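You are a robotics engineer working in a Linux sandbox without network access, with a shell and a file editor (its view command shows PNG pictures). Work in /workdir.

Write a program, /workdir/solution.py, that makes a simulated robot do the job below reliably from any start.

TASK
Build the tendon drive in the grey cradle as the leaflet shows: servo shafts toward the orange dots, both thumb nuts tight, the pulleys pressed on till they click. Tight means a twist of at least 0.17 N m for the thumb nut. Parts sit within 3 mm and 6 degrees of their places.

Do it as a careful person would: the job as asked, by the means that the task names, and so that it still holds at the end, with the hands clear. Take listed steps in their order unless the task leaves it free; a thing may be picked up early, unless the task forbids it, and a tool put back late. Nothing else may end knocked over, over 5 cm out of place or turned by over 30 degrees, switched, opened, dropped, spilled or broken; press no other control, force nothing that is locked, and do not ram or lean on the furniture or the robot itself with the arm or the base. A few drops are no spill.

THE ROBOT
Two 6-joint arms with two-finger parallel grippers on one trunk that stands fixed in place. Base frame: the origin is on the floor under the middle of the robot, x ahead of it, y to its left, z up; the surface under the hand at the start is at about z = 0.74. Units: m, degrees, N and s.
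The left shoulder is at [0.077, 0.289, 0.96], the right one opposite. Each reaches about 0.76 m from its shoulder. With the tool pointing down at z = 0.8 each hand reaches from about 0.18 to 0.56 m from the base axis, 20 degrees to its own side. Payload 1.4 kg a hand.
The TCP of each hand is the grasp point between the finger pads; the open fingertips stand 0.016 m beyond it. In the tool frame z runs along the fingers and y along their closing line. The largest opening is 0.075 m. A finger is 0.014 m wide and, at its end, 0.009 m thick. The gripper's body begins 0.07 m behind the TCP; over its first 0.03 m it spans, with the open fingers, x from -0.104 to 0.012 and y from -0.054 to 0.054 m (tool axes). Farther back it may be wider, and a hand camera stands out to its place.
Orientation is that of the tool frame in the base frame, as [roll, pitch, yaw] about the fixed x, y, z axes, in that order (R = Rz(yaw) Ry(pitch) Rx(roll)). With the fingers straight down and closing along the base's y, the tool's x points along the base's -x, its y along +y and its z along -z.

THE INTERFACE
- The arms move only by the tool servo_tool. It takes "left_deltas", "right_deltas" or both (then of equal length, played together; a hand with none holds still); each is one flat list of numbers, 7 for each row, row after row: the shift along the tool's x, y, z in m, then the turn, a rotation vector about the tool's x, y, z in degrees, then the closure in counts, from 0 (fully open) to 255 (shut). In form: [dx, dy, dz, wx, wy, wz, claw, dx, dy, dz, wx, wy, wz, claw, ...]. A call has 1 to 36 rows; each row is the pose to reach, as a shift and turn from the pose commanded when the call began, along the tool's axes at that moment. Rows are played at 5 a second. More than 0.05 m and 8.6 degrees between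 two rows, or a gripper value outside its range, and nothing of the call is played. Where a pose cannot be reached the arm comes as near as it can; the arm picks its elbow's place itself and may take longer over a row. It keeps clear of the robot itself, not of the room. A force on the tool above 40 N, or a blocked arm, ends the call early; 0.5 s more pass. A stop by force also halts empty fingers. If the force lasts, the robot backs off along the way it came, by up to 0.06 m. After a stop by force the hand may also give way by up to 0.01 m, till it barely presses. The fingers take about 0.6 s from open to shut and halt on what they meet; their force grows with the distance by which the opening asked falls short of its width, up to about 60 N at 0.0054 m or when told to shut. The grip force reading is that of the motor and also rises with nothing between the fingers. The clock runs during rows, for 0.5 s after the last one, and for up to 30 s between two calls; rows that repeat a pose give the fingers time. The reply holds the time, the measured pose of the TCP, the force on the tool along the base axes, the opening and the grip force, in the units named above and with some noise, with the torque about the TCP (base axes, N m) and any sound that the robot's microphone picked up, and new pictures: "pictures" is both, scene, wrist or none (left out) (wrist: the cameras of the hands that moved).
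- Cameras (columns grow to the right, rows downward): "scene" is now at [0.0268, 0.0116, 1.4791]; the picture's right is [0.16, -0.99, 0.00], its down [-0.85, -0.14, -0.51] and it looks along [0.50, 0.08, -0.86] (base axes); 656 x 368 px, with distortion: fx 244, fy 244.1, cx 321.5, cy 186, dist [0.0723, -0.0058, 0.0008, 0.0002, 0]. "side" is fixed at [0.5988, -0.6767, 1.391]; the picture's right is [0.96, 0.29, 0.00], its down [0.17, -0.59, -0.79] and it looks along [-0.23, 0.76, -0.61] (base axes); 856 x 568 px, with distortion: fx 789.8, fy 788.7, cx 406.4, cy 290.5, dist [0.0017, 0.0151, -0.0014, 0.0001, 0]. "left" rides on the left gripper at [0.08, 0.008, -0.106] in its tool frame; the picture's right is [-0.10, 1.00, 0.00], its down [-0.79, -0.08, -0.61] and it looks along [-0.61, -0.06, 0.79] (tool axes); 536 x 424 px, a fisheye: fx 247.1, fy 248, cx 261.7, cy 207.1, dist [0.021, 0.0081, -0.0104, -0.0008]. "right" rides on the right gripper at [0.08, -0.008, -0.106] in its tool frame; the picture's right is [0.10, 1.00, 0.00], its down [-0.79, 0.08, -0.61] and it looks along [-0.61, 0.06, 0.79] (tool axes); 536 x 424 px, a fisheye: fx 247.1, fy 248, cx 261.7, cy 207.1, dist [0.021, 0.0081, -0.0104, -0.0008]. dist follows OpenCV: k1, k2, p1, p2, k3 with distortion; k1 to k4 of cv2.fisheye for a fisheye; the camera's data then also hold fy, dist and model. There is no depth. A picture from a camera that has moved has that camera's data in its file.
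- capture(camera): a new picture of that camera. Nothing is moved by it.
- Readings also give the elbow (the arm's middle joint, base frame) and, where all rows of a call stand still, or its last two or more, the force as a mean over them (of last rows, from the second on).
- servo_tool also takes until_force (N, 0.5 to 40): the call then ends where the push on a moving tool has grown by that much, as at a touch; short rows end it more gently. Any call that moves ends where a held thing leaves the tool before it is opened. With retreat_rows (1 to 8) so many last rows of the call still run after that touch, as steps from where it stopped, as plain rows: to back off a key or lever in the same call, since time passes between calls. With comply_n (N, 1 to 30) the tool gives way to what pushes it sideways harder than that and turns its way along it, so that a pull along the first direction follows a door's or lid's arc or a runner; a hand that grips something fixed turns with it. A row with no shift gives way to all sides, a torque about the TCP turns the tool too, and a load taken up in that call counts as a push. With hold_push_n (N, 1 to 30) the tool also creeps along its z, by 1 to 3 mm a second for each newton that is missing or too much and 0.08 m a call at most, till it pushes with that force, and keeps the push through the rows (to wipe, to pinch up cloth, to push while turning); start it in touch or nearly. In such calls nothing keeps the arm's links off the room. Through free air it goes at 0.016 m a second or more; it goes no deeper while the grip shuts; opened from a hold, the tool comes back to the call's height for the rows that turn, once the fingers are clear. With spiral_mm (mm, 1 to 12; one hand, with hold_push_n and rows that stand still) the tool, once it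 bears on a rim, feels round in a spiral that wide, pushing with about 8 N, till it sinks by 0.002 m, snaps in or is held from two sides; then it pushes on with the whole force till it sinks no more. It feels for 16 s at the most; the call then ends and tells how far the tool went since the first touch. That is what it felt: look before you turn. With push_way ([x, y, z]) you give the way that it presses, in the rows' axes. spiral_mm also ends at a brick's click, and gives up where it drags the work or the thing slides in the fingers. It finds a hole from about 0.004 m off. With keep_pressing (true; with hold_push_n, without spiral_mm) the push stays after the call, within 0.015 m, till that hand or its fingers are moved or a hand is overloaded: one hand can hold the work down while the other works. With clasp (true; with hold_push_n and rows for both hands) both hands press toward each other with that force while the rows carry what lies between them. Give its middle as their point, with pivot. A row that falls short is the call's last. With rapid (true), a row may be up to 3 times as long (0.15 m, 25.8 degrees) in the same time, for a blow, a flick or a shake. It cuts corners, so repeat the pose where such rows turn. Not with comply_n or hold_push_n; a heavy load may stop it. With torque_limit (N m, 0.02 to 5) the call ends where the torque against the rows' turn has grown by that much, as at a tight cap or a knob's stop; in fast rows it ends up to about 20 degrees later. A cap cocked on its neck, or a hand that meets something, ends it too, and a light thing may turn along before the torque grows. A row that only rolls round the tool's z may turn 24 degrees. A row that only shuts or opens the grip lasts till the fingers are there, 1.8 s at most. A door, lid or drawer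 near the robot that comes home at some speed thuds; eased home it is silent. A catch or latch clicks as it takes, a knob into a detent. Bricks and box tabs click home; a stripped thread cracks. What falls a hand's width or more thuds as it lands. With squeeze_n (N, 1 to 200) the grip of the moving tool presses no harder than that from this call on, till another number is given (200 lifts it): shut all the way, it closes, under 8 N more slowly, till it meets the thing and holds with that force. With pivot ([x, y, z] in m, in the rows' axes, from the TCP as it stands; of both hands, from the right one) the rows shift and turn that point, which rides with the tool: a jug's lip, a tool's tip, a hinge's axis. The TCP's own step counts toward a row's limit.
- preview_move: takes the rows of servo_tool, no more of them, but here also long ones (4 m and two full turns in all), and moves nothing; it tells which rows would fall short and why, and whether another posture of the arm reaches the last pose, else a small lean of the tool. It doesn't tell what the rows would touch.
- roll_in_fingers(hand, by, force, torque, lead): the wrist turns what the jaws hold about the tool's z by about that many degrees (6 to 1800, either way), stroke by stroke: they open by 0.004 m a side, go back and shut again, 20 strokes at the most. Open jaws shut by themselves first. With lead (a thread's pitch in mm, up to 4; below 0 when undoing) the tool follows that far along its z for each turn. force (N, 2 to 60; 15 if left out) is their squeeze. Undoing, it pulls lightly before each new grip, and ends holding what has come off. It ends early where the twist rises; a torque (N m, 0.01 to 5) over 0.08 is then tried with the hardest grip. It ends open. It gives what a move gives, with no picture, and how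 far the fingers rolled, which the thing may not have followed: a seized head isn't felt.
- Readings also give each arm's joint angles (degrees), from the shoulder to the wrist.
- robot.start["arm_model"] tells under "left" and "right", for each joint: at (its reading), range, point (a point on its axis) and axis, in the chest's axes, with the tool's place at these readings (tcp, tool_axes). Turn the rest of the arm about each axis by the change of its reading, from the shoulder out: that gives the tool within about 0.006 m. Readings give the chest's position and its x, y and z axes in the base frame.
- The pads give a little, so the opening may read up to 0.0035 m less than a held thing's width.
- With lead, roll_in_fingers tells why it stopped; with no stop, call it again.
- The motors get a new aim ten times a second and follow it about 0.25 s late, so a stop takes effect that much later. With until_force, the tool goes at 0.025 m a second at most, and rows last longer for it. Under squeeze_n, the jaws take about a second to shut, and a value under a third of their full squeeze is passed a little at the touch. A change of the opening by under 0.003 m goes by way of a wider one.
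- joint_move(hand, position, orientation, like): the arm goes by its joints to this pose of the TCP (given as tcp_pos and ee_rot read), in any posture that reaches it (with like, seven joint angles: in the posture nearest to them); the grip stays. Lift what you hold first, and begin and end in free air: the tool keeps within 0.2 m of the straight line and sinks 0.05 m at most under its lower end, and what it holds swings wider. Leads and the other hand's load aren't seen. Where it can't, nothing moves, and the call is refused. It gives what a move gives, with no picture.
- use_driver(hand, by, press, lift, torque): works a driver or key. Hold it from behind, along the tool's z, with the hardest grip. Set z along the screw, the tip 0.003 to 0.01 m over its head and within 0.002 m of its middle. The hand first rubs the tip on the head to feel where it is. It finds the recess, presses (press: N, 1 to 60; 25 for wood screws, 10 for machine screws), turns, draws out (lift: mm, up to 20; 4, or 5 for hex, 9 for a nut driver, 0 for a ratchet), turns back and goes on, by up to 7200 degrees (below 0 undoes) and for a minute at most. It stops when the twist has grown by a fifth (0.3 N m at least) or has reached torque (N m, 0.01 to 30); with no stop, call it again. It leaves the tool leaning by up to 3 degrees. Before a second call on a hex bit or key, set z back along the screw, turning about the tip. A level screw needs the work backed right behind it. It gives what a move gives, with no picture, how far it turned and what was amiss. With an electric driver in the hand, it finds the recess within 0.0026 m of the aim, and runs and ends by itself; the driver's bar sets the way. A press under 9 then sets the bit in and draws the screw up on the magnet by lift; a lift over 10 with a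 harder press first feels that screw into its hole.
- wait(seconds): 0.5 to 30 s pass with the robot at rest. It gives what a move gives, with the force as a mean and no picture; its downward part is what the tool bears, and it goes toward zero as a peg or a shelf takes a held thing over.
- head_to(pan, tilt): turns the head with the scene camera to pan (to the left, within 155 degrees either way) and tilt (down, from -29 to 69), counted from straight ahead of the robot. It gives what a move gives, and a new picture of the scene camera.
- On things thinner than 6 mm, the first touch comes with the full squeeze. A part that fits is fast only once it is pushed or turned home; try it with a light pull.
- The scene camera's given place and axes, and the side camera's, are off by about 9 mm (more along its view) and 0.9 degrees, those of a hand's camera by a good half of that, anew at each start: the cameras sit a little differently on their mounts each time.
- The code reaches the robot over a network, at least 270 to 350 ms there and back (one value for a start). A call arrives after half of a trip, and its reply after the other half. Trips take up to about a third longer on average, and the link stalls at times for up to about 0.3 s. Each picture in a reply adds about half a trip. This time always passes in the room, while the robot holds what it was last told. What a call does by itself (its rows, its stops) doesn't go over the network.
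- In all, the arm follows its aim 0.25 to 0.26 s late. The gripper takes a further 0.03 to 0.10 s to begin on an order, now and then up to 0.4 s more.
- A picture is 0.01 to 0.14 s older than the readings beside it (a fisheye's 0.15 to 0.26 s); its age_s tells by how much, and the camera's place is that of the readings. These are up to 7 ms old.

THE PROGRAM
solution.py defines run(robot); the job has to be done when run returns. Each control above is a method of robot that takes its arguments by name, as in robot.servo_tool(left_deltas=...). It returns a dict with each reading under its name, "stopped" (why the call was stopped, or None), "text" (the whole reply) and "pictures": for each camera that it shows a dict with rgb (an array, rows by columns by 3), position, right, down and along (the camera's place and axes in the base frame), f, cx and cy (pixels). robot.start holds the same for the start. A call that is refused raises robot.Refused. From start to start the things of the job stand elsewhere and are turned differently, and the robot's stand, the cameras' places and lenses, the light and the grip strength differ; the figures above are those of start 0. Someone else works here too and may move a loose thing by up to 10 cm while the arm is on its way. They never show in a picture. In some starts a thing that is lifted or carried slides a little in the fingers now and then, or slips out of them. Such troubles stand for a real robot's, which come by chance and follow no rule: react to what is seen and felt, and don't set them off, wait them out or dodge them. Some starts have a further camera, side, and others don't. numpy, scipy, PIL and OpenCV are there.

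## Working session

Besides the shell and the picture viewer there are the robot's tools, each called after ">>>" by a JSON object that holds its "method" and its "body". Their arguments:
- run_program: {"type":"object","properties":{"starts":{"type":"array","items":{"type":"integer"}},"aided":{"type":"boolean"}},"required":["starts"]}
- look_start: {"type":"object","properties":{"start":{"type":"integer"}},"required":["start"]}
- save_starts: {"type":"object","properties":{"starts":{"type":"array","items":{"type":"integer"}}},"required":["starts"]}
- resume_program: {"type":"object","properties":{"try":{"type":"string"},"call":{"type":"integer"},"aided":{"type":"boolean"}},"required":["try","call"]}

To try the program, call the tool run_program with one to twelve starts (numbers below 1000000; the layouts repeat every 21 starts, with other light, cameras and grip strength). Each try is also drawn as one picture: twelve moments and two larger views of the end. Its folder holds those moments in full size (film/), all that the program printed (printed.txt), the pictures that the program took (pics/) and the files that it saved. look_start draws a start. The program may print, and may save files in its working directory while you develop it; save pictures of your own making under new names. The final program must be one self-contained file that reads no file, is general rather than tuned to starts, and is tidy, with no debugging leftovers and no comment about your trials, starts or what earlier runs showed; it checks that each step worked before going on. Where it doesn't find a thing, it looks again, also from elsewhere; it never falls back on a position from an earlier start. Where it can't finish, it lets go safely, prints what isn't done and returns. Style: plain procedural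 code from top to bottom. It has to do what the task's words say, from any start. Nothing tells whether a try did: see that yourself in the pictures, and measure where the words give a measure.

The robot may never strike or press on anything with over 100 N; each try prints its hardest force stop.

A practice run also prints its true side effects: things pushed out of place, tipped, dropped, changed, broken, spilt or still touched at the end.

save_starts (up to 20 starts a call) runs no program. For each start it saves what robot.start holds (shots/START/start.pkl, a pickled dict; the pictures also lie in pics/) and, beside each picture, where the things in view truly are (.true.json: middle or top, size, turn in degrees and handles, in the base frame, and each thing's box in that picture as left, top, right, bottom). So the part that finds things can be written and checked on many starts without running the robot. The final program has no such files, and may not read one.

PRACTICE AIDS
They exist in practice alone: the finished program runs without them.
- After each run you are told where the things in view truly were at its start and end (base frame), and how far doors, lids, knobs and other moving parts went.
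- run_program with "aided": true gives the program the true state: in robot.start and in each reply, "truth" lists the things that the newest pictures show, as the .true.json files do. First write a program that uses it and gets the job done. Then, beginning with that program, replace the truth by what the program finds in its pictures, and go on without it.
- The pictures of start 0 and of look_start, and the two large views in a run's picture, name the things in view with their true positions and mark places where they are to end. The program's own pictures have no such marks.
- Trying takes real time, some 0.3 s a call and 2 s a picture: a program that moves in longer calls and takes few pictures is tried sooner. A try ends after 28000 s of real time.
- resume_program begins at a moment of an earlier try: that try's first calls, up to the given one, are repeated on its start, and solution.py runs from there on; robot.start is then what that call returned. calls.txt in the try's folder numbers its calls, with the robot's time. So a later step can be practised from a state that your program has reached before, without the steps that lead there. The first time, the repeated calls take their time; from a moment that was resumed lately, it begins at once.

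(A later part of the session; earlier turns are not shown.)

```bash
cd /workdir; cat dev/src/3_vision.py
```

```text
# ---------------------------------------------------------------- pictures

FINGER_OUTLINE = np.array([[8.7, 20.8, -49.8], [8.2, 15.2, -35], [8.2, 9, -20.1], [7.5, 6.6, -12.2], [7.8, 4, 1.7], [7.6, 2, 13.7], [6, 1, 16],
                           [5.2, -0.1, 15.4], [-3.7, -0.2, 14.9], [-15.3, -0.5, 0.7], [-31.6, 0.4, -18.7], [-48.4, 1.6, -36.5]]) / 1e3


def contrast_table():
    """For each pair of tints, the mix of red, green and blue that rises by one from the first to the second and heeds shade
    little. A fourth number lets any change of colour count at the top of brass, which mirrors what is over it."""
    tints = TINTS.reshape(-1, 3)
    table = np.zeros((len(tints), len(tints), 4))
    for (a, one), (b, other) in itertools.product(enumerate(tints), repeat=2):
        if np.linalg.norm(other - one) > 50:
            mix = np.linalg.solve(300 * np.eye(3) + 0.06 * (np.outer(one, one) + np.outer(other, other)), other - one)
            table[a, b] = *mix / (mix @ (other - one)), 0.007 * (2 * BRASS + 1 in (a, b))
    return table


CONTRAST = contrast_table()


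def view_of(picture):
    """A picture with its colours balanced on the wood of the table, each pixel's paint, the lens and the camera's pose."""
    rgb = picture["rgb"].astype(np.float32)
    red, green, blue = rgb.transpose(2, 0, 1)
    wood = (red > 1.15 * green) & (red < 1.75 * green) & (green > 1.2 * blue) & (red > 70)
    if wood.sum() > 500:
        rgb *= TINTS[WOOD, 1] / np.median(rgb[wood], 0)
    red, green, blue = cv2.GaussianBlur(rgb, (0, 0), 0.7).transpose(2, 0, 1)
    total = red + green + blue + 15
    warm, ruddy = (red - blue) / total, (red + blue - 2 * green) / total
    paint = np.select([(warm > 0.3) & (ruddy > np.interp(total, (230, 370), (0.09, 0.0))),
                       (warm > 0.07) & (ruddy < -0.08) | (warm > 0.34) & (total > 100) & (total < 300),
                       total < 190, (warm < 0.13) & (total > 500), warm < 0.13], [ORANGE, BRASS, BLACK, WHITE, GREY], WOOD)
    clear = np.zeros(paint.shape, np.uint8)
    clear[4:-4, 4:-4] = 1
    if picture["model"] == "fisheye":
        rows, columns = np.indices(paint.shape)
        clear[np.hypot(columns - picture["cx"], rows - picture["cy"]) > 1.04 * picture["f"]] = 0
    axes = Rotation.from_matrix(np.column_stack([picture["right"], picture["down"], picture["along"]])).as_matrix()
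    return {"rgb": rgb, "paint": paint.astype(np.uint8), "clear": clear, "pose": frame(picture["position"], axes),
            "lens": {key: picture[key] for key in ("f", "fy", "cx", "cy", "dist", "model")}}


def project(view, points):
    """The pixels of points."""
    lens, k = view["lens"], view["lens"]["dist"]
    x, y, z = np.moveaxis((points - view["pose"][:3, 3]) @ view["pose"][:3, :3], -1, 0)
    if lens["model"] == "fisheye":
        off = np.hypot(x, y) + 1e-12
        angle = np.arctan2(off, z)
        square = np.minimum(angle * angle, 1.7)
        scale = angle * (1 + square * (k[0] + square * (k[1] + square * (k[2] + square * k[3])))) / off
        u, v = x * scale, y * scale
    else:
        x, y = x / np.maximum(z, 0.01), y / np.maximum(z, 0.01)
        square = np.minimum(x * x + y * y, 4.0)
        scale = 1 + square * (k[0] + square * (k[1] + square * k[4]))
        u = x * scale + 2 * k[2] * x * y + k[3] * (square + 2 * x * x)
        v = y * scale + k[2] * (square + 2 * y * y) + 2 * k[3] * x * y
    return np.stack([lens["f"] * u + lens["cx"], lens["fy"] * v + lens["cy"]], -1)


def pixels_at(image, spots):
    """What an image holds at the nearest pixels; zero outside it."""
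    column, row = np.moveaxis(np.rint(spots).astype(int), -1, 0)
    inside = (row >= 0) & (row < image.shape[0]) & (column >= 0) & (column < image.shape[1])
    return image[row * inside, column * inside] * inside


def hide_fingers(view, mount, gap):
    """Marks the pixels that the camera's own gripper covers."""
    one = np.vstack([[[9, 28, -62], [9, 27, -52]], FINGER_OUTLINE * 1e3]) / 1e3 + [0, gap / 2, 0]
    rim = project(dict(view, pose=mount), np.vstack([one, one[::-1] * [1, -1, 1]]))
    rows = view["clear"].shape[0]
    cover = cv2.fillPoly(np.zeros_like(view["clear"]), [np.rint(np.vstack([rim, [rim[-1, 0], rows], [rim[0, 0], rows]])).astype(np.int32)], 1)
    view["clear"] = view["clear"] * (1 - cv2.dilate(cover, np.ones((7, 7), np.uint8)))


# ---------------------------------------------------------------- fitting shapes to a picture

def edges_of(view, thing, others, pixels=3.0):
    """The edges of a thing that the camera should see: their points on the thing, normals in the picture, colour mixes and weights."""
    eye, pose, f = view["pose"][:3, 3], thing["pose"], view["lens"]["f"]
    own_eye = carry(inv(pose), eye)
    own, ways = outline(SHAPES[thing["kind"]], own_eye, pixels * np.linalg.norm(own_eye) / f)
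    keep = pixels_at(view["clear"], project(view, carry(pose, own))) > 0
    own, points, ways = own[keep], carry(pose, own[keep]), ways[keep] @ pose[:3, :3].T
    spot, reach = project(view, points), np.linalg.norm(points - eye, axis=1)
    rays = (points - eye) / reach[:, None]
    aside = np.cross(rays, ways)
    slant = np.linalg.norm(aside, axis=1)
    aside /= slant[:, None] + 1e-9
    along = project(view, points + 1e-4 * ways) - spot
    normal = along[:, ::-1] * [1, -1] / (np.linalg.norm(along, axis=1)[:, None] + 1e-12)
    normal *= np.sign(((project(view, points + 1e-4 * aside) - spot) * normal).sum(1))[:, None]
    fan = np.concatenate([rays + aside * k / f for k in (0, -0.4, 0.4, -2.5, 2.5)])
    depth, tint = (found.reshape(5, -1) for found in cast([thing] + without(others, thing), eye, fan))
    mix = CONTRAST[tint[1], tint[2]]
    weight = np.where((tint[1] == tint[3]) & (tint[2] == tint[4]), 1.0, 0.3) * np.where(tint[1] // 2 == tint[2] // 2, 0.6, 1.0)
    keep = (depth[0] > reach - 0.0006) & (slant > 0.25) & (depth[1:3].min(0) < reach + 0.004) & mix.any(1)
    return own[keep], normal[keep], mix[keep], weight[keep]


def find_edges(view, spot, normal, mix, radius):
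    """How far along its normal each edge really lies, in pixels, and how clear it is there, from 0 to 1."""
    steps = np.arange(-radius - 1.5, radius + 1.6, 0.5)
    profile = 0
    for slide in (-1.0, 0.0, 1.0):
        at = (spot + slide * normal[:, ::-1] * [1, -1])[:, None] + steps[:, None] * normal[:, None]
        profile = profile + cv2.remap(view["rgb"], at.astype(np.float32), None, cv2.INTER_LINEAR, borderMode=cv2.BORDER_REPLICATE) / 3
    change = (profile[:, 4:] + profile[:, 3:-1] - profile[:, 1:-3] - profile[:, :-4]) / 2
    rise = np.maximum(np.einsum("nkc,nc->nk", change, mix[:, :3]), np.linalg.norm(change, axis=2) * mix[:, 3:])
    left, middle, right, steps = rise[:, :-2], rise[:, 1:-1], rise[:, 2:], steps[3:-3]
    peaks = np.where((middle >= left) & (middle > right) & (middle > 0), middle, 0)
    best = np.arange(len(spot)), (np.minimum(peaks, 0.5) * np.exp(-0.8 * (steps / radius) ** 2)).argmax(1)
    between_steps = np.clip((right[best] - left[best]) / (2 * middle[best] - left[best] - right[best] + 1e-9), -1, 1)
    return steps[best[1]] + 0.25 * between_steps, np.clip(peaks[best] / 0.22, 0, 1) ** 2


def slopes(view, points, normal, about):
    """How each edge moves along its normal in the picture as its point is shifted along and turned round the axes of a frame."""
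    spot = project(view, points)
    pull = np.column_stack([((project(view, points + 1e-5 * axis) - spot) * normal).sum(1) / 1e-5 for axis in about[:3, :3].T])
    return np.hstack([pull, np.cross(carry(inv(about), points), pull)])


def fit(views, thing, others, about, spread, radii=(5, 3, 2, 2)):
    """Moves a thing till its edges lie on those in the pictures. It is expected to stay within `spread` (three shifts
    in mm, three turns) along the axes of the frame `about`. Gives the thing as found, with the share of edges met."""
    stiffness = np.diag(1 / np.concatenate([np.array(spread[:3]) / 1e3, np.radians(spread[3:])]) ** 2)
    step, found, others = np.zeros(6), dict(thing, share=0.0), without(others, thing)
    for radius in radii:
        rows = []
        for view in views:
            own, normal, mix, weight = edges_of(view, found, others)
            points = carry(found["pose"], own)
            if len(points) >= 6:
                slope, sight = slopes(view, points, normal, about), (points.mean(0) - view["pose"][:3, 3]) @ about[:3, :3]
                if thing["kind"] in SMALL:  # its size in the picture doesn't tell how far off it is
                    slope[:, :3] -= np.outer(slope[:, :3] @ sight, sight) / (sight @ sight)
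                rows.append((*find_edges(view, project(view, points), normal, mix, radius), weight, slope))
        if not rows:
            return dict(thing, share=0.0)
        (off, clarity, weight, slope), change = map(np.concatenate, zip(*rows)), np.zeros(6)
        for _ in range(5):
            trust = min(2, 50 * len(rows) / weight.sum()) * weight * clarity / (1 + (3 * (off - slope @ change) / radius) ** 2)
            change = np.linalg.solve(slope.T @ (slope * trust[:, None]) + stiffness, slope.T @ (trust * off) - stiffness @ step)
        step = step + change
        found = dict(thing, pose=about @ frame(step[:3], rot(step[3:])) @ inv(about) @ thing["pose"],
                     share=(weight * clarity * (np.abs(off - slope @ change) < 1.0)).sum() / weight.sum())
    return found


def search(view, thing, others, reach, yaws, blur):
    """Slides and turns a thing about the table; gives the pose where its edges answer the picture best."""
    if blur not in view:
        view[blur] = np.gradient(cv2.GaussianBlur(view["rgb"], (0, 0), blur), axis=(1, 0))
    step = blur * np.linalg.norm(thing["pose"][:3, 3] - view["pose"][:3, 3]) / view["lens"]["f"]
    steps = np.arange(-int(reach / step), int(reach / step) + 1) * step
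    shifts = np.array([(x, y, 0) for x in steps for y in steps if np.hypot(x, y) <= reach])
    others, best = without(others, thing), (-9.0, thing["pose"])
    for yaw in yaws:
        pose = spun(thing["pose"], middle_of(thing), yaw)
        own, normal, mix, weight = edges_of(view, dict(thing, pose=pose), others, 2 * blur)
        if len(own) > 3:
            at = project(view, carry(pose, own)[:, None] + shifts).astype(np.float32)
            rise = sum(np.einsum("nkc,nc->nk", cv2.remap(slope, at, None, cv2.INTER_LINEAR), mix[:, :3] * normal[:, [k]]) for k, slope in enumerate(view[blur]))
            score = weight @ np.clip(2.5 * blur * rise, -0.1, 0.6) / weight.sum()
            if score.max() > best[0]:
                best = score.max(), frame(shifts[score.argmax()]) @ pose
    return best[1]


def find_mount(mount, views):
    """Where a hand's camera sits on its tool, from the outline of the fingers in its pictures."""
    counts = np.maximum(2, np.linalg.norm(np.diff(FINGER_OUTLINE, axis=0), axis=1) // 0.0015).astype(int)
    ways = np.repeat(np.diff(FINGER_OUTLINE, axis=0), counts, 0)
    outer = np.repeat(FINGER_OUTLINE[:-1], counts, 0) + ways * np.concatenate([(np.arange(n) + 0.5) / n for n in counts])[:, None]
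    stiffness, step = np.diag(1 / np.array([0.003, 0.003, 0.005, 0.005, 0.005, 0.005]) ** 2), np.zeros(6)
    for radius in (25, 20, 12, 8, 5, 4, 3, 2, 2):
        matrix, pull = stiffness.copy(), -stiffness @ step
        for view, side in itertools.product(views, (-1, 1)):
            view = dict(view, pose=mount @ frame(step[:3], rot(step[3:])))
            points = (outer + [0, view["gap"] / 2, 0]) * [1, side, 1]
            spot = project(view, points)
            along = project(view, points + 1e-3 * ways * [1, side, 1]) - spot
            normal = along[:, ::-1] * [-side, side] / np.linalg.norm(along, axis=1)[:, None]
            off, clarity = find_edges(view, spot, normal, np.tile(CONTRAST[2 * BLACK, 2 * WOOD], (len(spot), 1)), radius)
            slope, trust = -slopes(view, points, normal, view["pose"]), 0.3 * clarity / (1 + (3 * off / radius) ** 2)
            matrix += slope.T @ (slope * trust[:, None])
            pull += slope.T @ (trust * off)
        step = step + np.linalg.solve(matrix, pull)
    return mount @ frame(step[:3], rot(step[3:]))


# ---------------------------------------------------------------- finding things

STEP = 0.004
GRID = np.stack(np.meshgrid(np.arange(0.16, 0.92, STEP), np.arange(-0.6, 0.64, STEP), [TABLE], indexing="ij"), -1)[:, :, 0]
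LOOKS = {  # paints, half the footprint along x and y, the height at which it is taken, the height of the foot, headings to try
    "cradle": ((GREY, BLACK), (0.045, 0.1), 0.012, 0.0, 12), "plate": ((WHITE,), (0.023, 0.098), 0.019, REST_HEIGHT, 18),
    "servo": ((BLACK, GREY), (0.022, 0.014), 0.022, 0.0, 6), "nut": ((BRASS, WHITE), (0.012, 0.012), 0.009, 0.0, 1),
    "pulley": ((ORANGE,), (0.013, 0.013), 0.009, 0.0, 1)}
ON_TABLE = (25, 25, 0.05, 0.01, 0.01, 15)
ON_TABLE_NEARBY = (15, 15, 1.2, 0.01, 0.01, 10)
ANYHOW = (15, 15, 15, 12, 12, 15)


def covered(view, things, points):
    """Whether one of the things lies in the line of sight to each point."""
    rays = points.reshape(-1, 3) - view["pose"][:3, 3]
    return (cast(things, view["pose"][:3, 3], rays)[0] < 9).reshape(points.shape[:-1])


def likely_places(view, kind, known, count, bare):
    """Poses on the table where a patch of the kind's paint and size lies on bare wood."""
    paints, half, height, foot, headings = LOOKS[kind]
    points = GRID + UP * height
    spots = project(view, points)
    clear = (pixels_at(view["clear"], spots) > 0) & ~covered(view, known, points)
    paint = pixels_at(view["paint"], spots)
    own, foreign = (np.isin(paint, paints) & clear).astype(np.float32), ((paint != WOOD) & clear).astype(np.float32)
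    radius = int((np.hypot(*half) + 0.04) / STEP)
    window = np.moveaxis(np.mgrid[-radius:radius + 1, -radius:radius + 1], 0, -1) * STEP
    yaws, answers = np.arange(headings) * 180 / headings, []
    for yaw in yaws:
        beyond = (np.abs(window @ yawed(yaw)[:2, :2]) - half).max(-1)
        inside, around = (beyond < 0).astype(np.float32), ((beyond > 0.01) & (beyond < 0.03)).astype(np.float32)
        seen = cv2.filter2D(clear.astype(np.float32), -1, around) + 0.1 * around.sum()
        answers.append(cv2.filter2D(own, -1, inside / inside.sum()) - 1.2 * cv2.filter2D(foreign, -1, around) / seen)
    answer, poses = np.max(answers, 0) * bare, []
    while len(poses) < count and answer.max() > 0.15:
        cell = np.unravel_index(answer.argmax(), answer.shape)
        poses.append(frame(GRID[cell] + UP * foot, yawed(yaws[np.argmax([each[cell] for each in answers])])))
        answer[np.linalg.norm(GRID - GRID[cell], axis=-1) < 1.3 * max(half)] = 0
    return poses


def faces_forward(view, thing):
    """Tells a thing from its half turn by the shaft, the holes or the dots; above zero if it lies as given."""
    marks, mix = {"servo": ([[10, 0, z] for z in (46, 48, 49.4)], (0.5, 0.5, -1)),
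                  "plate": ([[10 * end, y, 4.5] for end, y in POCKETS], (0, 0, -1)),
                  "cradle": ([[38.4 * end, y, 6] for end, y in POCKETS] + [[26.3 * end, y, 24] for end, y in POCKETS], (1, 0, -1))}[thing["kind"]]
    spots = project(view, carry(thing["pose"], np.array([marks, np.multiply(marks, [-1, -1, 1])]) / 1e3))
    level = cv2.remap(view["rgb"], spots.astype(np.float32), None, cv2.INTER_LINEAR) @ mix
    return ((level[0] - level[1]) * pixels_at(view["clear"], spots).min(0)).mean()


def shows_underside(view, thing):
    """Above zero if a round part that lies flat shows the nut's hub, or the pulley's bore in place of its screw."""
    top = carry(thing["pose"], UP * BOUNDS[thing["kind"]]["hi"])
    angles = np.arctan2(*(view["pose"][:3, 3] - top)[1::-1]) + np.linspace(-0.7, 0.7, 9)
    rings = top + np.arange(22)[:, None, None] / 2e3 * np.stack([np.cos(angles), np.sin(angles), 0 * angles], -1)
    red, green, blue = cv2.remap(view["rgb"], project(view, rings).astype(np.float32), None, cv2.INTER_LINEAR).mean(1).T + 1
    if thing["kind"] == "pulley":
        return 0.22 - blue[:3].mean() / red[14:20].mean()
    return max(min(green[10:k].max(), green[k + 1:].max()) / green[k] for k in range(11, 21)) - 1.02


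def locate(view, thing, others, reach, turn, spread=ON_TABLE):
    """Looks for a thing within reach and turn of its pose. Gives it as found, with the share of its edges that were met."""
    size = np.linalg.norm(BOUNDS[thing["kind"]]["hi"][:2])
    pixel = np.linalg.norm(thing["pose"][:3, 3] - view["pose"][:3, 3]) / view["lens"]["f"]
    blur = 1.0 if pixel > 0.002 else 2.0 if size < 0.05 else 3.0
    steps = 0 if thing["kind"] in ROUND and abs(thing["pose"][2, 2]) > 0.9 else int(np.ceil(turn / min(12, np.degrees(3 * blur * pixel / size))))
    others = without(others, thing)
    found = dict(thing, pose=search(view, thing, others, reach, np.linspace(-turn, turn, 2 * steps + 1) * (steps > 0), blur))
    return fit([view], found, others, frame(middle_of(found)), spread, (4 * blur, 3 * blur, 2 * blur, 3, 2, 2))


def recognize(view, thing, others, reach, spread):
    """Like locate, for a thing of which it isn't known which end is which."""
    found = locate(view, thing, others, reach, 90 if thing["kind"] == "servo" else 10, spread)
    if thing["kind"] not in ROUND and faces_forward(view, found) < 0:
        found["pose"] = found["pose"] @ frame(turn=yawed(180))
    return locate(view, found, without(others, thing), 0.0, 0, spread)


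def levelled(thing):
    """The part set exactly upright on the table, or the plate on its rest, if it stands nearly so; else marked as perched."""
    pose = thing["pose"]
    foot = TABLE + REST_HEIGHT * (thing["kind"] == "plate" and pose[2, 3] > TABLE + REST_HEIGHT / 2)
    if pose[2, 2] > np.cos(np.radians(2)) and abs(pose[2, 3] - foot) < 0.007:
        return dict(thing, pose=frame([*pose[:2, 3], foot], yawed(yaw_of(pose))))
    return dict(thing, perched=True)


def identify(view, thing, others, drop):
    """Recognizes a loose part from nearby. If it doesn't look upright, or one of its kind has left the fingers
    at the pose `drop`, all ways to lie are tried."""
    kind, others = thing["kind"], without(others, thing)
    spot = frame([*middle_of(thing)[:2], TABLE], yawed(yaw_of(thing["pose"])))
    tries = [recognize(view, thing_at(kind, spot) if any(thing["fall"]) else thing, others, 0.02, ON_TABLE_NEARBY)]
    if drop is not None or tries[0]["share"] < 0.7:
        tries += [locate(view, thing_at(kind, spot @ lying(kind, fall), fall), others, 0.035, 180) for fall in FALLS[kind]]
        tries += [recognize(view, thing_at(kind, raised(spot, height)), others, 0.025, (15, 15, 8, 5, 5, 10))
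                  for height in (0, REST_HEIGHT) if kind == "plate"]
    note("    lies", [round(each["share"], 2) for each in tries], kind in ROUND and round(shows_underside(view, tries[0]), 2))  # dev
    found = max(tries, key=lambda each: each["share"] + 0.05 * (each is tries[0]))
    if kind in ROUND and found["fall"] != ON_EDGE:
        found = max(tries[::2], key=lambda each: each["share"] + (shows_underside(view, tries[0]) - 0.05) * any(each["fall"]))
    if found["fall"] == ON_EDGE:  # it shows few clear edges then, and its two faces look alike
        found["share"] += 0.12
        if drop is not None and found["pose"][:3, 2] @ drop[:3, 2] < -0.5:
            found["pose"] = spun(found["pose"], middle_of(found), 180)
    if kind == "nut" and recognize(view, thing_at("pulley", spot), others, 0.02, ON_TABLE_NEARBY)["share"] > found["share"] + 0.1:
        found["share"] = 0.0
    return found if any(found["fall"]) else levelled(found)


def find(view, kind, known, count, bare=1.0):
    """The things of a kind that the head's picture shows on the bare table besides the known ones, the clearest first."""
    found = [recognize(view, thing_at(kind, pose), known, 0.016, ON_TABLE) for pose in likely_places(view, kind, known, count + 2, bare)]
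    kept = []
    for thing in sorted(found, key=lambda thing: -thing["share"]):
        if all(apart(thing["pose"], other["pose"])[0] > 0.018 for other in kept):
            kept.append(thing)
    return kept[:count]
```

```bash
cd /workdir; cat dev/src/5_arms.py dev/src/6_survey.py
```

```text
# ---------------------------------------------------------------- moving an arm

FRICTION = np.array([0.12, 0.38, 0.25, 0.28, 0.13, 0.19])  # by how much each joint trails its command
STIFFNESS = np.radians([75, 75, 75, 11, 11, 11])  # N m for each degree
TRAVEL_HEIGHT = TABLE + 0.08


class Setback(Exception):
    """A step has not worked."""


def read_pose(reply, hand):
    return frame(reply[hand + "_tcp_pos"], Rotation.from_euler("xyz", reply[hand + "_ee_rot"], degrees=True).as_matrix())


def new_arm(robot, hand):
    read = read_pose(robot.start, hand)
    mount = inv(read) @ view_of(robot.start["pictures"][hand])["pose"]
    return {"robot": robot, "hand": hand, "reply": robot.start, "command": read, "opening": 0.075, "offsets": np.zeros(6),
            "trim": np.eye(4), "mount": mount, "load": None, "parked": False, "clicked": False, "failed": [], "free twist": 0.05}


def as_true(arm, read):
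    return arm["trim"] @ pose_at(arm["hand"], joints_for(arm["hand"], read) + arm["offsets"])


def as_read(arm, true):
    return pose_at(arm["hand"], joints_for(arm["hand"], inv(arm["trim"]) @ true) - arm["offsets"])


def tool_of(arm):
    return as_true(arm, read_pose(arm["reply"], arm["hand"]))


def aim_of(arm):
    return as_true(arm, arm["command"])


def gap_of(arm):
    return arm["reply"][arm["hand"] + "_finger_gap"]


def load_of(arm):
    """The held part where it is now."""
    return thing_at(arm["load"]["kind"], tool_of(arm) @ arm["load"]["pose"])


def play(arm, poses, **options):
    """Commands the true poses, one to a row. Tells whether a twist ended it; any other stop is a setback."""
    hand, arm["parked"], count = arm["hand"], False, 7 if options.get("rapid") else 20
    for first in range(0, len(poses), count):
        goals = [as_read(arm, pose) for pose in poses[first:first + count]]
        steps = [inv(arm["command"]) @ goal for goal in goals]
        rows = [float(value) for step in steps for value in (*step[:3, 3], *np.degrees(rotvec(step)), round(255 - 3400 * arm["opening"]))]
        reply = arm["robot"].servo_tool(**{hand + "_deltas": rows}, **options)
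        arm.update(reply=reply, command=goals[-1], clicked=arm["clicked"] or "snap" in reply["text"])
        if reply["stopped"] or "out of reach" in reply["text"]:
            arm["command"] = read_pose(reply, hand)
            distance, angle = apart(arm["command"], goals[-1])
            note("    SHORT", mm(distance), round(angle, 1), sound(arm)[1:])  # dev
            if "the torque grew" in reply["text"] or "left the tool" in reply["text"] and not arm["load"]:
                return True
            if reply["stopped"] and "blocked" not in reply["text"] or distance > 0.02 or angle > 5:
                raise Setback(f"the {hand} arm did not get there: {reply['stopped'] or 'out of reach'}")
        if arm["load"] and gap_of(arm) < 0.01:
            raise Setback(f"the {arm['load']['kind']} has slipped out of the fingers")
    return False


def path(poses, step=0.035):
    """Rows that lead through the poses from the first on, none longer than step."""
    rows = []
    for begin, end in zip(poses, poses[1:]):
        distance, angle = apart(begin, end)
        count = int(max(distance / step, angle / 7)) + 1
        rows += [between(begin, end, (k + 1) / count) for k in range(count)]
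    return rows


def go(arm, goal, step=0.035):
    play(arm, path([aim_of(arm), goal], step) + [goal])


def rise(arm, height):
    """Lifts the tool straight up by a height, or as far as the joints allow."""
    poses = np.array([raised(tool_of(arm), step) for step in np.linspace(0, height, 9)])
    go(arm, poses[np.cumprod(np.isfinite(strain_at(arm, poses[1:]))).sum()], 0.015)


def open_to(arm, opening):
    arm["opening"] = opening
    play(arm, [aim_of(arm)] * 2)


def grip(arm, force):
    arm["opening"] = 0.0
    play(arm, [tool_of(arm)] * 2, squeeze_n=force)


def steer(arm, goal, step=0.02):
    """Goes straight to a pose, commanding each joint as far beyond it as it will trail."""
    now, wanted, aim = (joints_for(arm["hand"], pose) for pose in (tool_of(arm), goal, aim_of(arm)))
    way = np.sign(wanted - now) * (np.abs(wanted - now) > 0.04)
    go(arm, pose_at(arm["hand"], wanted + np.where(way, way * np.clip(way * (aim - now), FRICTION, 5 * FRICTION), aim - now)), step)


def settle(arm, goal, tolerance=0.001):
    """Steers to a pose in free air till the readings agree with it."""
    for _ in range(4):
        steer(arm, goal)
        distance, angle = apart(tool_of(arm), goal)
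        if distance < tolerance and angle < 0.6:
            break
    note("    settled", _ + 1, mm(tool_of(arm)[:3, 3] - goal[:3, 3]), round(angle, 2))  # dev


def bearing(arm, pose, force):
    """The command with which the soft arm, held up at a pose, presses straight down with a force."""
    joints = joints_for(arm["hand"], pose)
    levers = np.array([(pose_at(arm["hand"], joints + step) - pose)[2] @ [*PADS, 1] for step in 0.01 * np.eye(6)]) / np.radians(0.01)
    return pose_at(arm["hand"], joints - force * levers / STIFFNESS)


def lowest_at(arm, pose):
    """The height of the lowest point of the gripper and of what it holds; over the robot's stand, points count as lower."""
    points = gripper_at(pose, 0.075)
    if arm["load"]:
        bounds = BOUNDS[arm["load"]["kind"]]
        points = np.vstack([points, carry(pose @ arm["load"]["pose"], list(itertools.product(*zip(bounds["lo"], bounds["hi"]))))])
    return (points[:, 2] - (points[:, 0] < STAND_FRONT) * (STAND_TOP - TRAVEL_HEIGHT)).min()


def travel(arm, goal):
    """Goes to a pose by the joints, with the shoulder raised as far as it takes to pass over all things."""
    begin, end = joints_for(arm["hand"], aim_of(arm)), joints_for(arm["hand"], goal)
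    distance, angle = apart(aim_of(arm), goal)
    poses = []
    for joints in np.linspace(begin, end, int(max(distance / 0.03, np.abs(end - begin).max() / 6)) + 2) if distance > 0.02 or angle > 12 else ():
        while lowest_at(arm, pose_at(arm["hand"], joints)) < TRAVEL_HEIGHT:
            joints = joints - [0, 0.3, 0, 0, 0, 0]
        poses.append(pose_at(arm["hand"], joints))
    play(arm, path([aim_of(arm), *poses, goal], 0.045) + [goal])


def park(arm):
    """Takes the arm out of the head camera's way."""
    if not arm["parked"]:
        pose = frame([0.27, 0.3 * SIDE[arm["hand"]], 1.14], tool_turn(0, 38))
        arm["trim"] = np.eye(4)
        travel(arm, as_true(arm, pose))
        turn = Rotation.from_matrix(pose[:3, :3]).as_euler("xyz", degrees=True)
        arm["reply"] = arm["robot"].joint_move(hand=arm["hand"], position=pose[:3, 3].tolist(), orientation=turn.tolist(),
                                               like=list(arm["reply"][arm["hand"] + "_joint angles"]))
        arm["command"], arm["parked"] = pose, True


def look(arm):
    """A picture from the hand's camera, placed where that truly is."""
    play(arm, [aim_of(arm)], pictures="wrist")
    view = dict(view_of(arm["reply"]["pictures"][arm["hand"]]), pose=tool_of(arm) @ arm["mount"], gap=gap_of(arm))
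    hide_fingers(view, arm["mount"], view["gap"])
    return view


def look_at_work(job, arm):
    """A picture of the cradle, by which the arm's readings are trimmed."""
    view, cradle = look(arm), job["built"][0]
    others = job["built"] + job["loose"] + ([load_of(arm)] if arm["load"] else [])
    about = frame([*tool_of(arm)[:2, 3], TABLE + 0.03])
    seen = fit([view], cradle, others, about, (2, 2, 2, 0.5, 0.5, 0.5), (8, 5, 3, 2, 2))
    change = inv(about) @ cradle["pose"] @ inv(seen["pose"]) @ about  # dev
    note("    work", round(seen["share"], 2), mm(change[:3, 3]), np.round(np.degrees(rotvec(change)), 1))  # dev
    if seen["share"] > 0.4:
        arm["trim"] = cradle["pose"] @ inv(seen["pose"]) @ arm["trim"]
    return dict(view, pose=tool_of(arm) @ arm["mount"])


def make_way(job, arm=None):
    """Parks all arms but the given one."""
    for other in without(job["arms"], arm):
        park(other)


def viewpoints(job, arm, point, distance):
    """Tool poses from which the camera sees a point, from the rightmost heading to the leftmost, each as steep as can be."""
    outward, poses = np.degrees(np.arctan2(*(point - shoulder_of(arm["hand"]))[1::-1])), []
    relief = reliefs_of(job["ground"], [])[-1]
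    for heading in outward + np.arange(-60, 61, 10):
        choices = [frame(point - distance * turn[:, 2], turn) for turn in (tool_turn(heading, tilt) for tilt in range(5, 56, 5))]
        choices = np.array([raised(pose, max(0, TRAVEL_HEIGHT + 0.01 - lowest_at(arm, pose))) for pose in choices])
        points = gripper_at(choices, 0.075)
        free = (points[..., 2] - TABLE > pixels_at(relief, cells_of(points))).all(-1)
        poses += list(choices[free & (strain_at(arm, choices) < 2.5)][:1])
    return poses


def look_at(job, point, arm, like):
    """A picture of a point from nearby; if it can be, by the given arm and with the tool turned like a given pose."""
    for distance, arm in itertools.product((0.1, 0.17, 0.26), [arm] + without(job["arms"], arm)):
        poses = viewpoints(job, arm, point, distance)
        if poses:
            make_way(job, arm)
            arm["opening"] = 0.06
            travel(arm, min(poses, key=lambda pose: apart(pose, like)[1]))
            return look(arm)
    return None


# ---------------------------------------------------------------- getting one's bearings

OFFSET_SPREAD = np.array([1.0, 1.5, 1.5, 2.0, 1.5, 3.5])
GAZES = ((0, 56), (20, 50), (-20, 62), (0, 42))  # the head's pan and tilt
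SURE = 0.55  # the share of its edges that a thing must show to be taken for real


def head_view(job, pan, tilt):
    """A picture from the head with both arms out of its way; once the cradle's place is known, the camera's is set by it."""
    make_way(job)
    view = view_of(job["robot"].head_to(pan=pan, tilt=tilt)["pictures"]["scene"])
    if job["built"]:
        cradle = job["built"][0]
        view["pose"] = cradle["pose"] @ inv(job["first guess"]) @ view["pose"]
        seen = locate(view, cradle, job["built"], 0.03, 3)
        view["pose"] = cradle["pose"] @ inv(seen["pose"]) @ view["pose"]
    return view


def ground_in(view, known):
    """The heights of what bounds the bare table: pale boards and walls are tall, other things low, the floor nothing."""
    paint = pixels_at(view["paint"], project(view, GRID))
    rough = cv2.morphologyEx(((paint != WOOD) & ~covered(view, known, GRID)).astype(np.uint8), cv2.MORPH_CLOSE, np.ones((5, 5), np.uint8))
    rough = cv2.morphologyEx(rough, cv2.MORPH_OPEN, np.ones((21, 21), np.uint8)) > 0
    floor = np.cumsum(~rough, 0) == 0
    pale = rough & (cv2.blur((rough & np.isin(paint, (WHITE, GREY))).astype(np.float32), (21, 21)) > 0.25)
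    tall = np.minimum(3.5 * STEP * np.cumsum(pale, 0), 0.4) * pale
    return cv2.dilate(np.maximum(tall, np.where(floor, 1e-5, 0.04) * rough).astype(np.float32), np.ones((3, 5), np.uint8))


def solve_offsets(job, sights):
    """The joints' offsets and the cradle's place that agree best with how the hand cameras saw the cradle."""
    def cradle_at(guess):
        return frame([*guess[:2], TABLE], yawed(guess[2]))

    def misses(guess):
        rows = [guess[3:] / np.tile(OFFSET_SPREAD, 2), (guess[:3] - first) / [0.02, 0.02, 2]]
        for number, joints, seen in sights:
            arm = job["arms"][number]
            miss = inv(cradle_at(guess)) @ pose_at(arm["hand"], joints + guess[3:].reshape(2, 6)[number]) @ arm["mount"] @ seen
            rows += [miss[:3, 3] / 0.0008, np.degrees(rotvec(miss)) / 0.25]
        return np.concatenate(rows)

    first = np.array([*job["first guess"][:2, 3], yaw_of(job["first guess"])])
    best = least_squares(misses, [*first, *np.zeros(12)], x_scale=[0.01, 0.01] + [1] * 13, loss="soft_l1", f_scale=2)
    job["built"][0]["pose"] = cradle_at(best.x)
    for arm, offsets in zip(job["arms"], best.x[3:].reshape(2, 6)):
        arm["offsets"] = offsets
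    note("  solved", mm(best.x[:2]), np.round(best.x[2:], 1), "worst", np.round(np.abs(best.fun[15:]).max(), 1))  # dev


def calibrate(job):
    """Finds the cradle, and lets each hand look at it from three sides."""
    job["built"] = []
    for gaze in GAZES:
        found = find(head_view(job, *gaze), "cradle", [], 1)
        if found and found[0]["share"] > 0.45:
            break
    else:
        raise Setback("the cradle was not found")
    job["built"], job["first guess"], sights = found, found[0]["pose"], []
    for number, arm in enumerate(job["arms"]):
        given, views = arm["mount"], []
        for share in (0.5, 0.0, 1.0, 0.25, 0.75):
            poses = viewpoints(job, arm, job["built"][0]["pose"][:3, 3] + 0.02 * UP, 0.11)
            if not poses or sum(sight[0] == number for sight in sights) == 3:
                break
            travel(arm, poses[round(share * (len(poses) - 1))])
            views.append(look(arm))
            arm["mount"] = find_mount(given, views)
            view = dict(views[-1], pose=tool_of(arm) @ arm["mount"])
            seen = locate(view, job["built"][0], [], 0.07, 12, (20, 20, 20, 5, 5, 8))
            seen = fit([view], seen, [], seen["pose"], (20, 20, 20, 5, 5, 8))
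            note(arm["hand"], "cradle", round(seen["share"], 2), mm(seen["pose"][:3, 3] - job["built"][0]["pose"][:3, 3]))  # dev
            show("cradle", view, [seen])  # dev
            if seen["share"] > SURE:
                sights.append((number, joints_for(arm["hand"], read_pose(arm["reply"], arm["hand"])), inv(view["pose"]) @ seen["pose"]))
                solve_offsets(job, sights)
        park(arm)
    job["arms"] = [arm for number, arm in enumerate(job["arms"]) if sum(sight[0] == number for sight in sights) > 1]
    if not job["arms"]:
        raise Setback("the hand cameras did not find the cradle")


def missing(job, kind):
    """The places for this kind of part that are still empty, by their numbers."""
    taken = [thing["place"] for thing in job["built"] if thing["kind"] == kind]
    return {number: place for number, place in enumerate(PLACES[kind]) if number not in taken}


def loose_of(job, kind):
    return [thing for thing in job["loose"] if thing["kind"] == kind]


def bare_table(job, kind):
    """Where a part may lie: on the table around the cradle and within reach, but not where a hand has looked for it in vain."""
    bare = ((job["ground"] == 0) | (kind == "plate")) & (np.linalg.norm(GRID - job["built"][0]["pose"][:3, 3], axis=-1) < 0.48)
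    bare &= np.any([np.linalg.norm(GRID - shoulder_of(hand), axis=-1) < 0.77 for hand in SIDE], axis=0)
    for point in job["in vain"][kind]:
        bare &= np.linalg.norm((GRID - point)[..., :2], axis=-1) > 0.015
    return bare


def survey(job, gaze):
    """Finds the loose parts in a picture from the head, and gives that. What a hand has measured stays if the head agrees."""
    view, loose = head_view(job, *gaze), [thing for thing in loose_of(job, "rest") if thing.get("bare")]
    for kind in ("plate", "servo", "pulley", "nut"):
        for thing in find(view, kind, job["built"] + loose, len(missing(job, kind)), bare_table(job, kind)) if missing(job, kind) else ():
            same = [old for old in loose_of(job, kind) if old.get("measured") and np.linalg.norm((middle_of(old) - middle_of(thing))[:2]) < 0.016]
            if same or thing["share"] > SURE:
                loose.append((same + [thing])[0])
        if kind == "plate" and not any(thing["kind"] == "rest" for thing in loose):
            loose += [thing_at("rest", raised(thing["pose"], -REST_HEIGHT)) for thing in loose]
        if kind == "plate" and gaze == GAZES[0]:
            job["ground"] = ground_in(view, job["built"] + loose)
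    job["loose"] = loose
    note("survey", [(thing["kind"][:2], *mm(middle_of(thing)[:2], 0), round(thing.get("share", 0), 2)) for thing in loose])  # dev
    show("survey", view, job["built"] + loose)  # dev
    return view


def sweep(job, kind, point):
    """Looks for a part around a point with a hand's camera."""
    arm = min(job["arms"], key=lambda arm: np.linalg.norm(shoulder_of(arm["hand"]) - point))
    view = look_at(job, point, arm, frame(turn=tool_turn(0, 0)))
    others, near = job["built"] + job["loose"], np.linalg.norm(GRID - point, axis=-1) < 0.15
    for pose in likely_places(view, kind, others, 2, bare_table(job, kind) & near) if view else ():
        found = identify(view, thing_at(kind, pose), others, job["drops"].get(kind))
        note("  sweep", mm(point[:2], 0), round(found["share"], 2), mm(middle_of(found)[:2], 0), found["fall"])  # dev
        show("sweep", view, [found], others)  # dev
        if found["share"] > SURE:
            job["loose"].append(dict(found, measured=True))
            return


def stray_in(views, kind, known, relief, point):
    """The point in space, near a given one, where pictures show most of a kind's paint that the known things don't account for."""
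    (paints, half, *_), near = LOOKS[kind], np.linalg.norm((GRID - point)[..., :2], axis=-1) < 0.15
    heights, amounts = np.arange(0.005, 0.065, 0.006), []
    for height in heights:
        points, strange = GRID[near] + height * UP, np.zeros(near.shape, np.float32)
        for view in views:
            spots, eye = project(view, points), view["pose"][:3, 3]
            paint, expected = pixels_at(view["paint"], spots), cast(known, eye, points - eye)[1] // 2
            strange[near] += np.isin(paint, paints) & (paint != expected) & (pixels_at(view["clear"], spots) > 0)
        amounts.append(cv2.GaussianBlur(strange ** 2 * (pixels_at(relief, cells_of(GRID)) < height), (0, 0), max(half) / STEP / 2))
    level, *cell = np.unravel_index(np.argmax(amounts), np.shape(amounts))
    return GRID[tuple(cell)] + heights[level] * UP


def soundness(thing, relief):
    """The share of a thing's edges that were met, less the share of it that would lie inside other things."""
    points = points_of(thing)
    return thing["share"] - (points[:, 2] - TABLE + 0.004 < pixels_at(relief, cells_of(points))).mean()


def find_perched(views, kind, others, relief, point):
    """Fits a part that lies anyhow, on or against other things, to pictures from several sides."""
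    tips = [(pitch, roll, 0) for pitch in (-15, 0, 15) for roll in (-35, 0, 35)] if kind == "plate" else [
        yawed(way) @ [0, tip, 0] for tip in range(0, 181, 30)
        for way in np.linspace(0, 360, 1 + int(11 * np.sin(np.radians(tip))) * (kind == "servo"), endpoint=False)]
    point, tries = stray_in(views, kind, others, relief, point), []
    for tip in tips:
        thing = thing_at(kind, frame(turn=rot(np.radians(tip))))
        thing["pose"] = frame(point - middle_of(thing)) @ thing["pose"]
        thing["pose"] = search(views[0], thing, others, *((0.04, range(0, 360, 8)) if kind == "plate" else (0.015, range(0, 360, 20))), 3.0)
        tries.append(fit(views, thing, others, frame(middle_of(thing)), ANYHOW, (12, 8, 5, 3)))
    tries = sorted(tries, key=lambda thing: soundness(thing, relief))[-6:]
    found = max((fit(views, thing, others, frame(middle_of(thing)), ANYHOW, (8, 5, 3, 2, 2)) for thing in tries), key=lambda thing: soundness(thing, relief))
    return levelled(dict(found, fall=max([UPRIGHT] + FALLS[kind], key=lambda fall: lying(kind, fall)[2, :3] @ found["pose"][2, :3])))


def rummage(job, kind, point):
    """Looks from three sides for a part that has not come to lie flat near a point. Gives it in a list, if it is there."""
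    poses, arm = max(((viewpoints(job, arm, point, 0.12), arm) for arm in job["arms"]), key=lambda choice: len(choice[0]))
    if len(poses) < 3:
        return []
    make_way(job, arm)
    arm["opening"], others, views = 0.06, job["built"] + job["loose"], []
    for pose in poses[len(poses) // 2], poses[0], poses[-1]:
        travel(arm, pose)
        views.append(look_at_work(job, arm))
    found = find_perched(views, kind, others, relief_of(job["ground"], others), point)
    note("  rummage", round(found["share"], 2), mm(middle_of(found), 0), found["fall"], round(np.degrees(np.arccos(found["pose"][2, 2]))), found.get("perched"), truth_miss(arm, found))  # dev
    show("rummage", views[-1], [found], others)  # dev
    return [found] if found["share"] > 0.45 else []


def seek(job, kind):
    """The loose parts of a kind. While some are not accounted for, the head looks from other angles, and then
    the hands look where one was dropped, where the head saw something like one, and all round the cradle."""
    for gaze in GAZES:
        view = survey(job, gaze)
        if len(loose_of(job, kind)) == len(missing(job, kind)):
            return loose_of(job, kind)
    if kind in job["drops"]:
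        job["loose"] += rummage(job, kind, np.array([*job["drops"][kind][:2, 3], TABLE + 0.02]))
    points = [np.array([*job["drops"][kind][:2, 3], TABLE])] if kind in job["drops"] else []
    points += [pose[:3, 3] for pose in likely_places(view, kind, job["built"] + job["loose"], 2, bare_table(job, kind))]
    points += [carry(job["built"][0]["pose"], [x, y, 0]) for x in (0.08, -0.08, 0.22) for y in (0, 0.2, -0.2)]
    for point in points:
        if len(loose_of(job, kind)) < len(missing(job, kind)):
            sweep(job, kind, point)
    if not loose_of(job, kind):
        job["in vain"][kind] = []
        raise Setback(f"no {kind} was found")
    return loose_of(job, kind)
```

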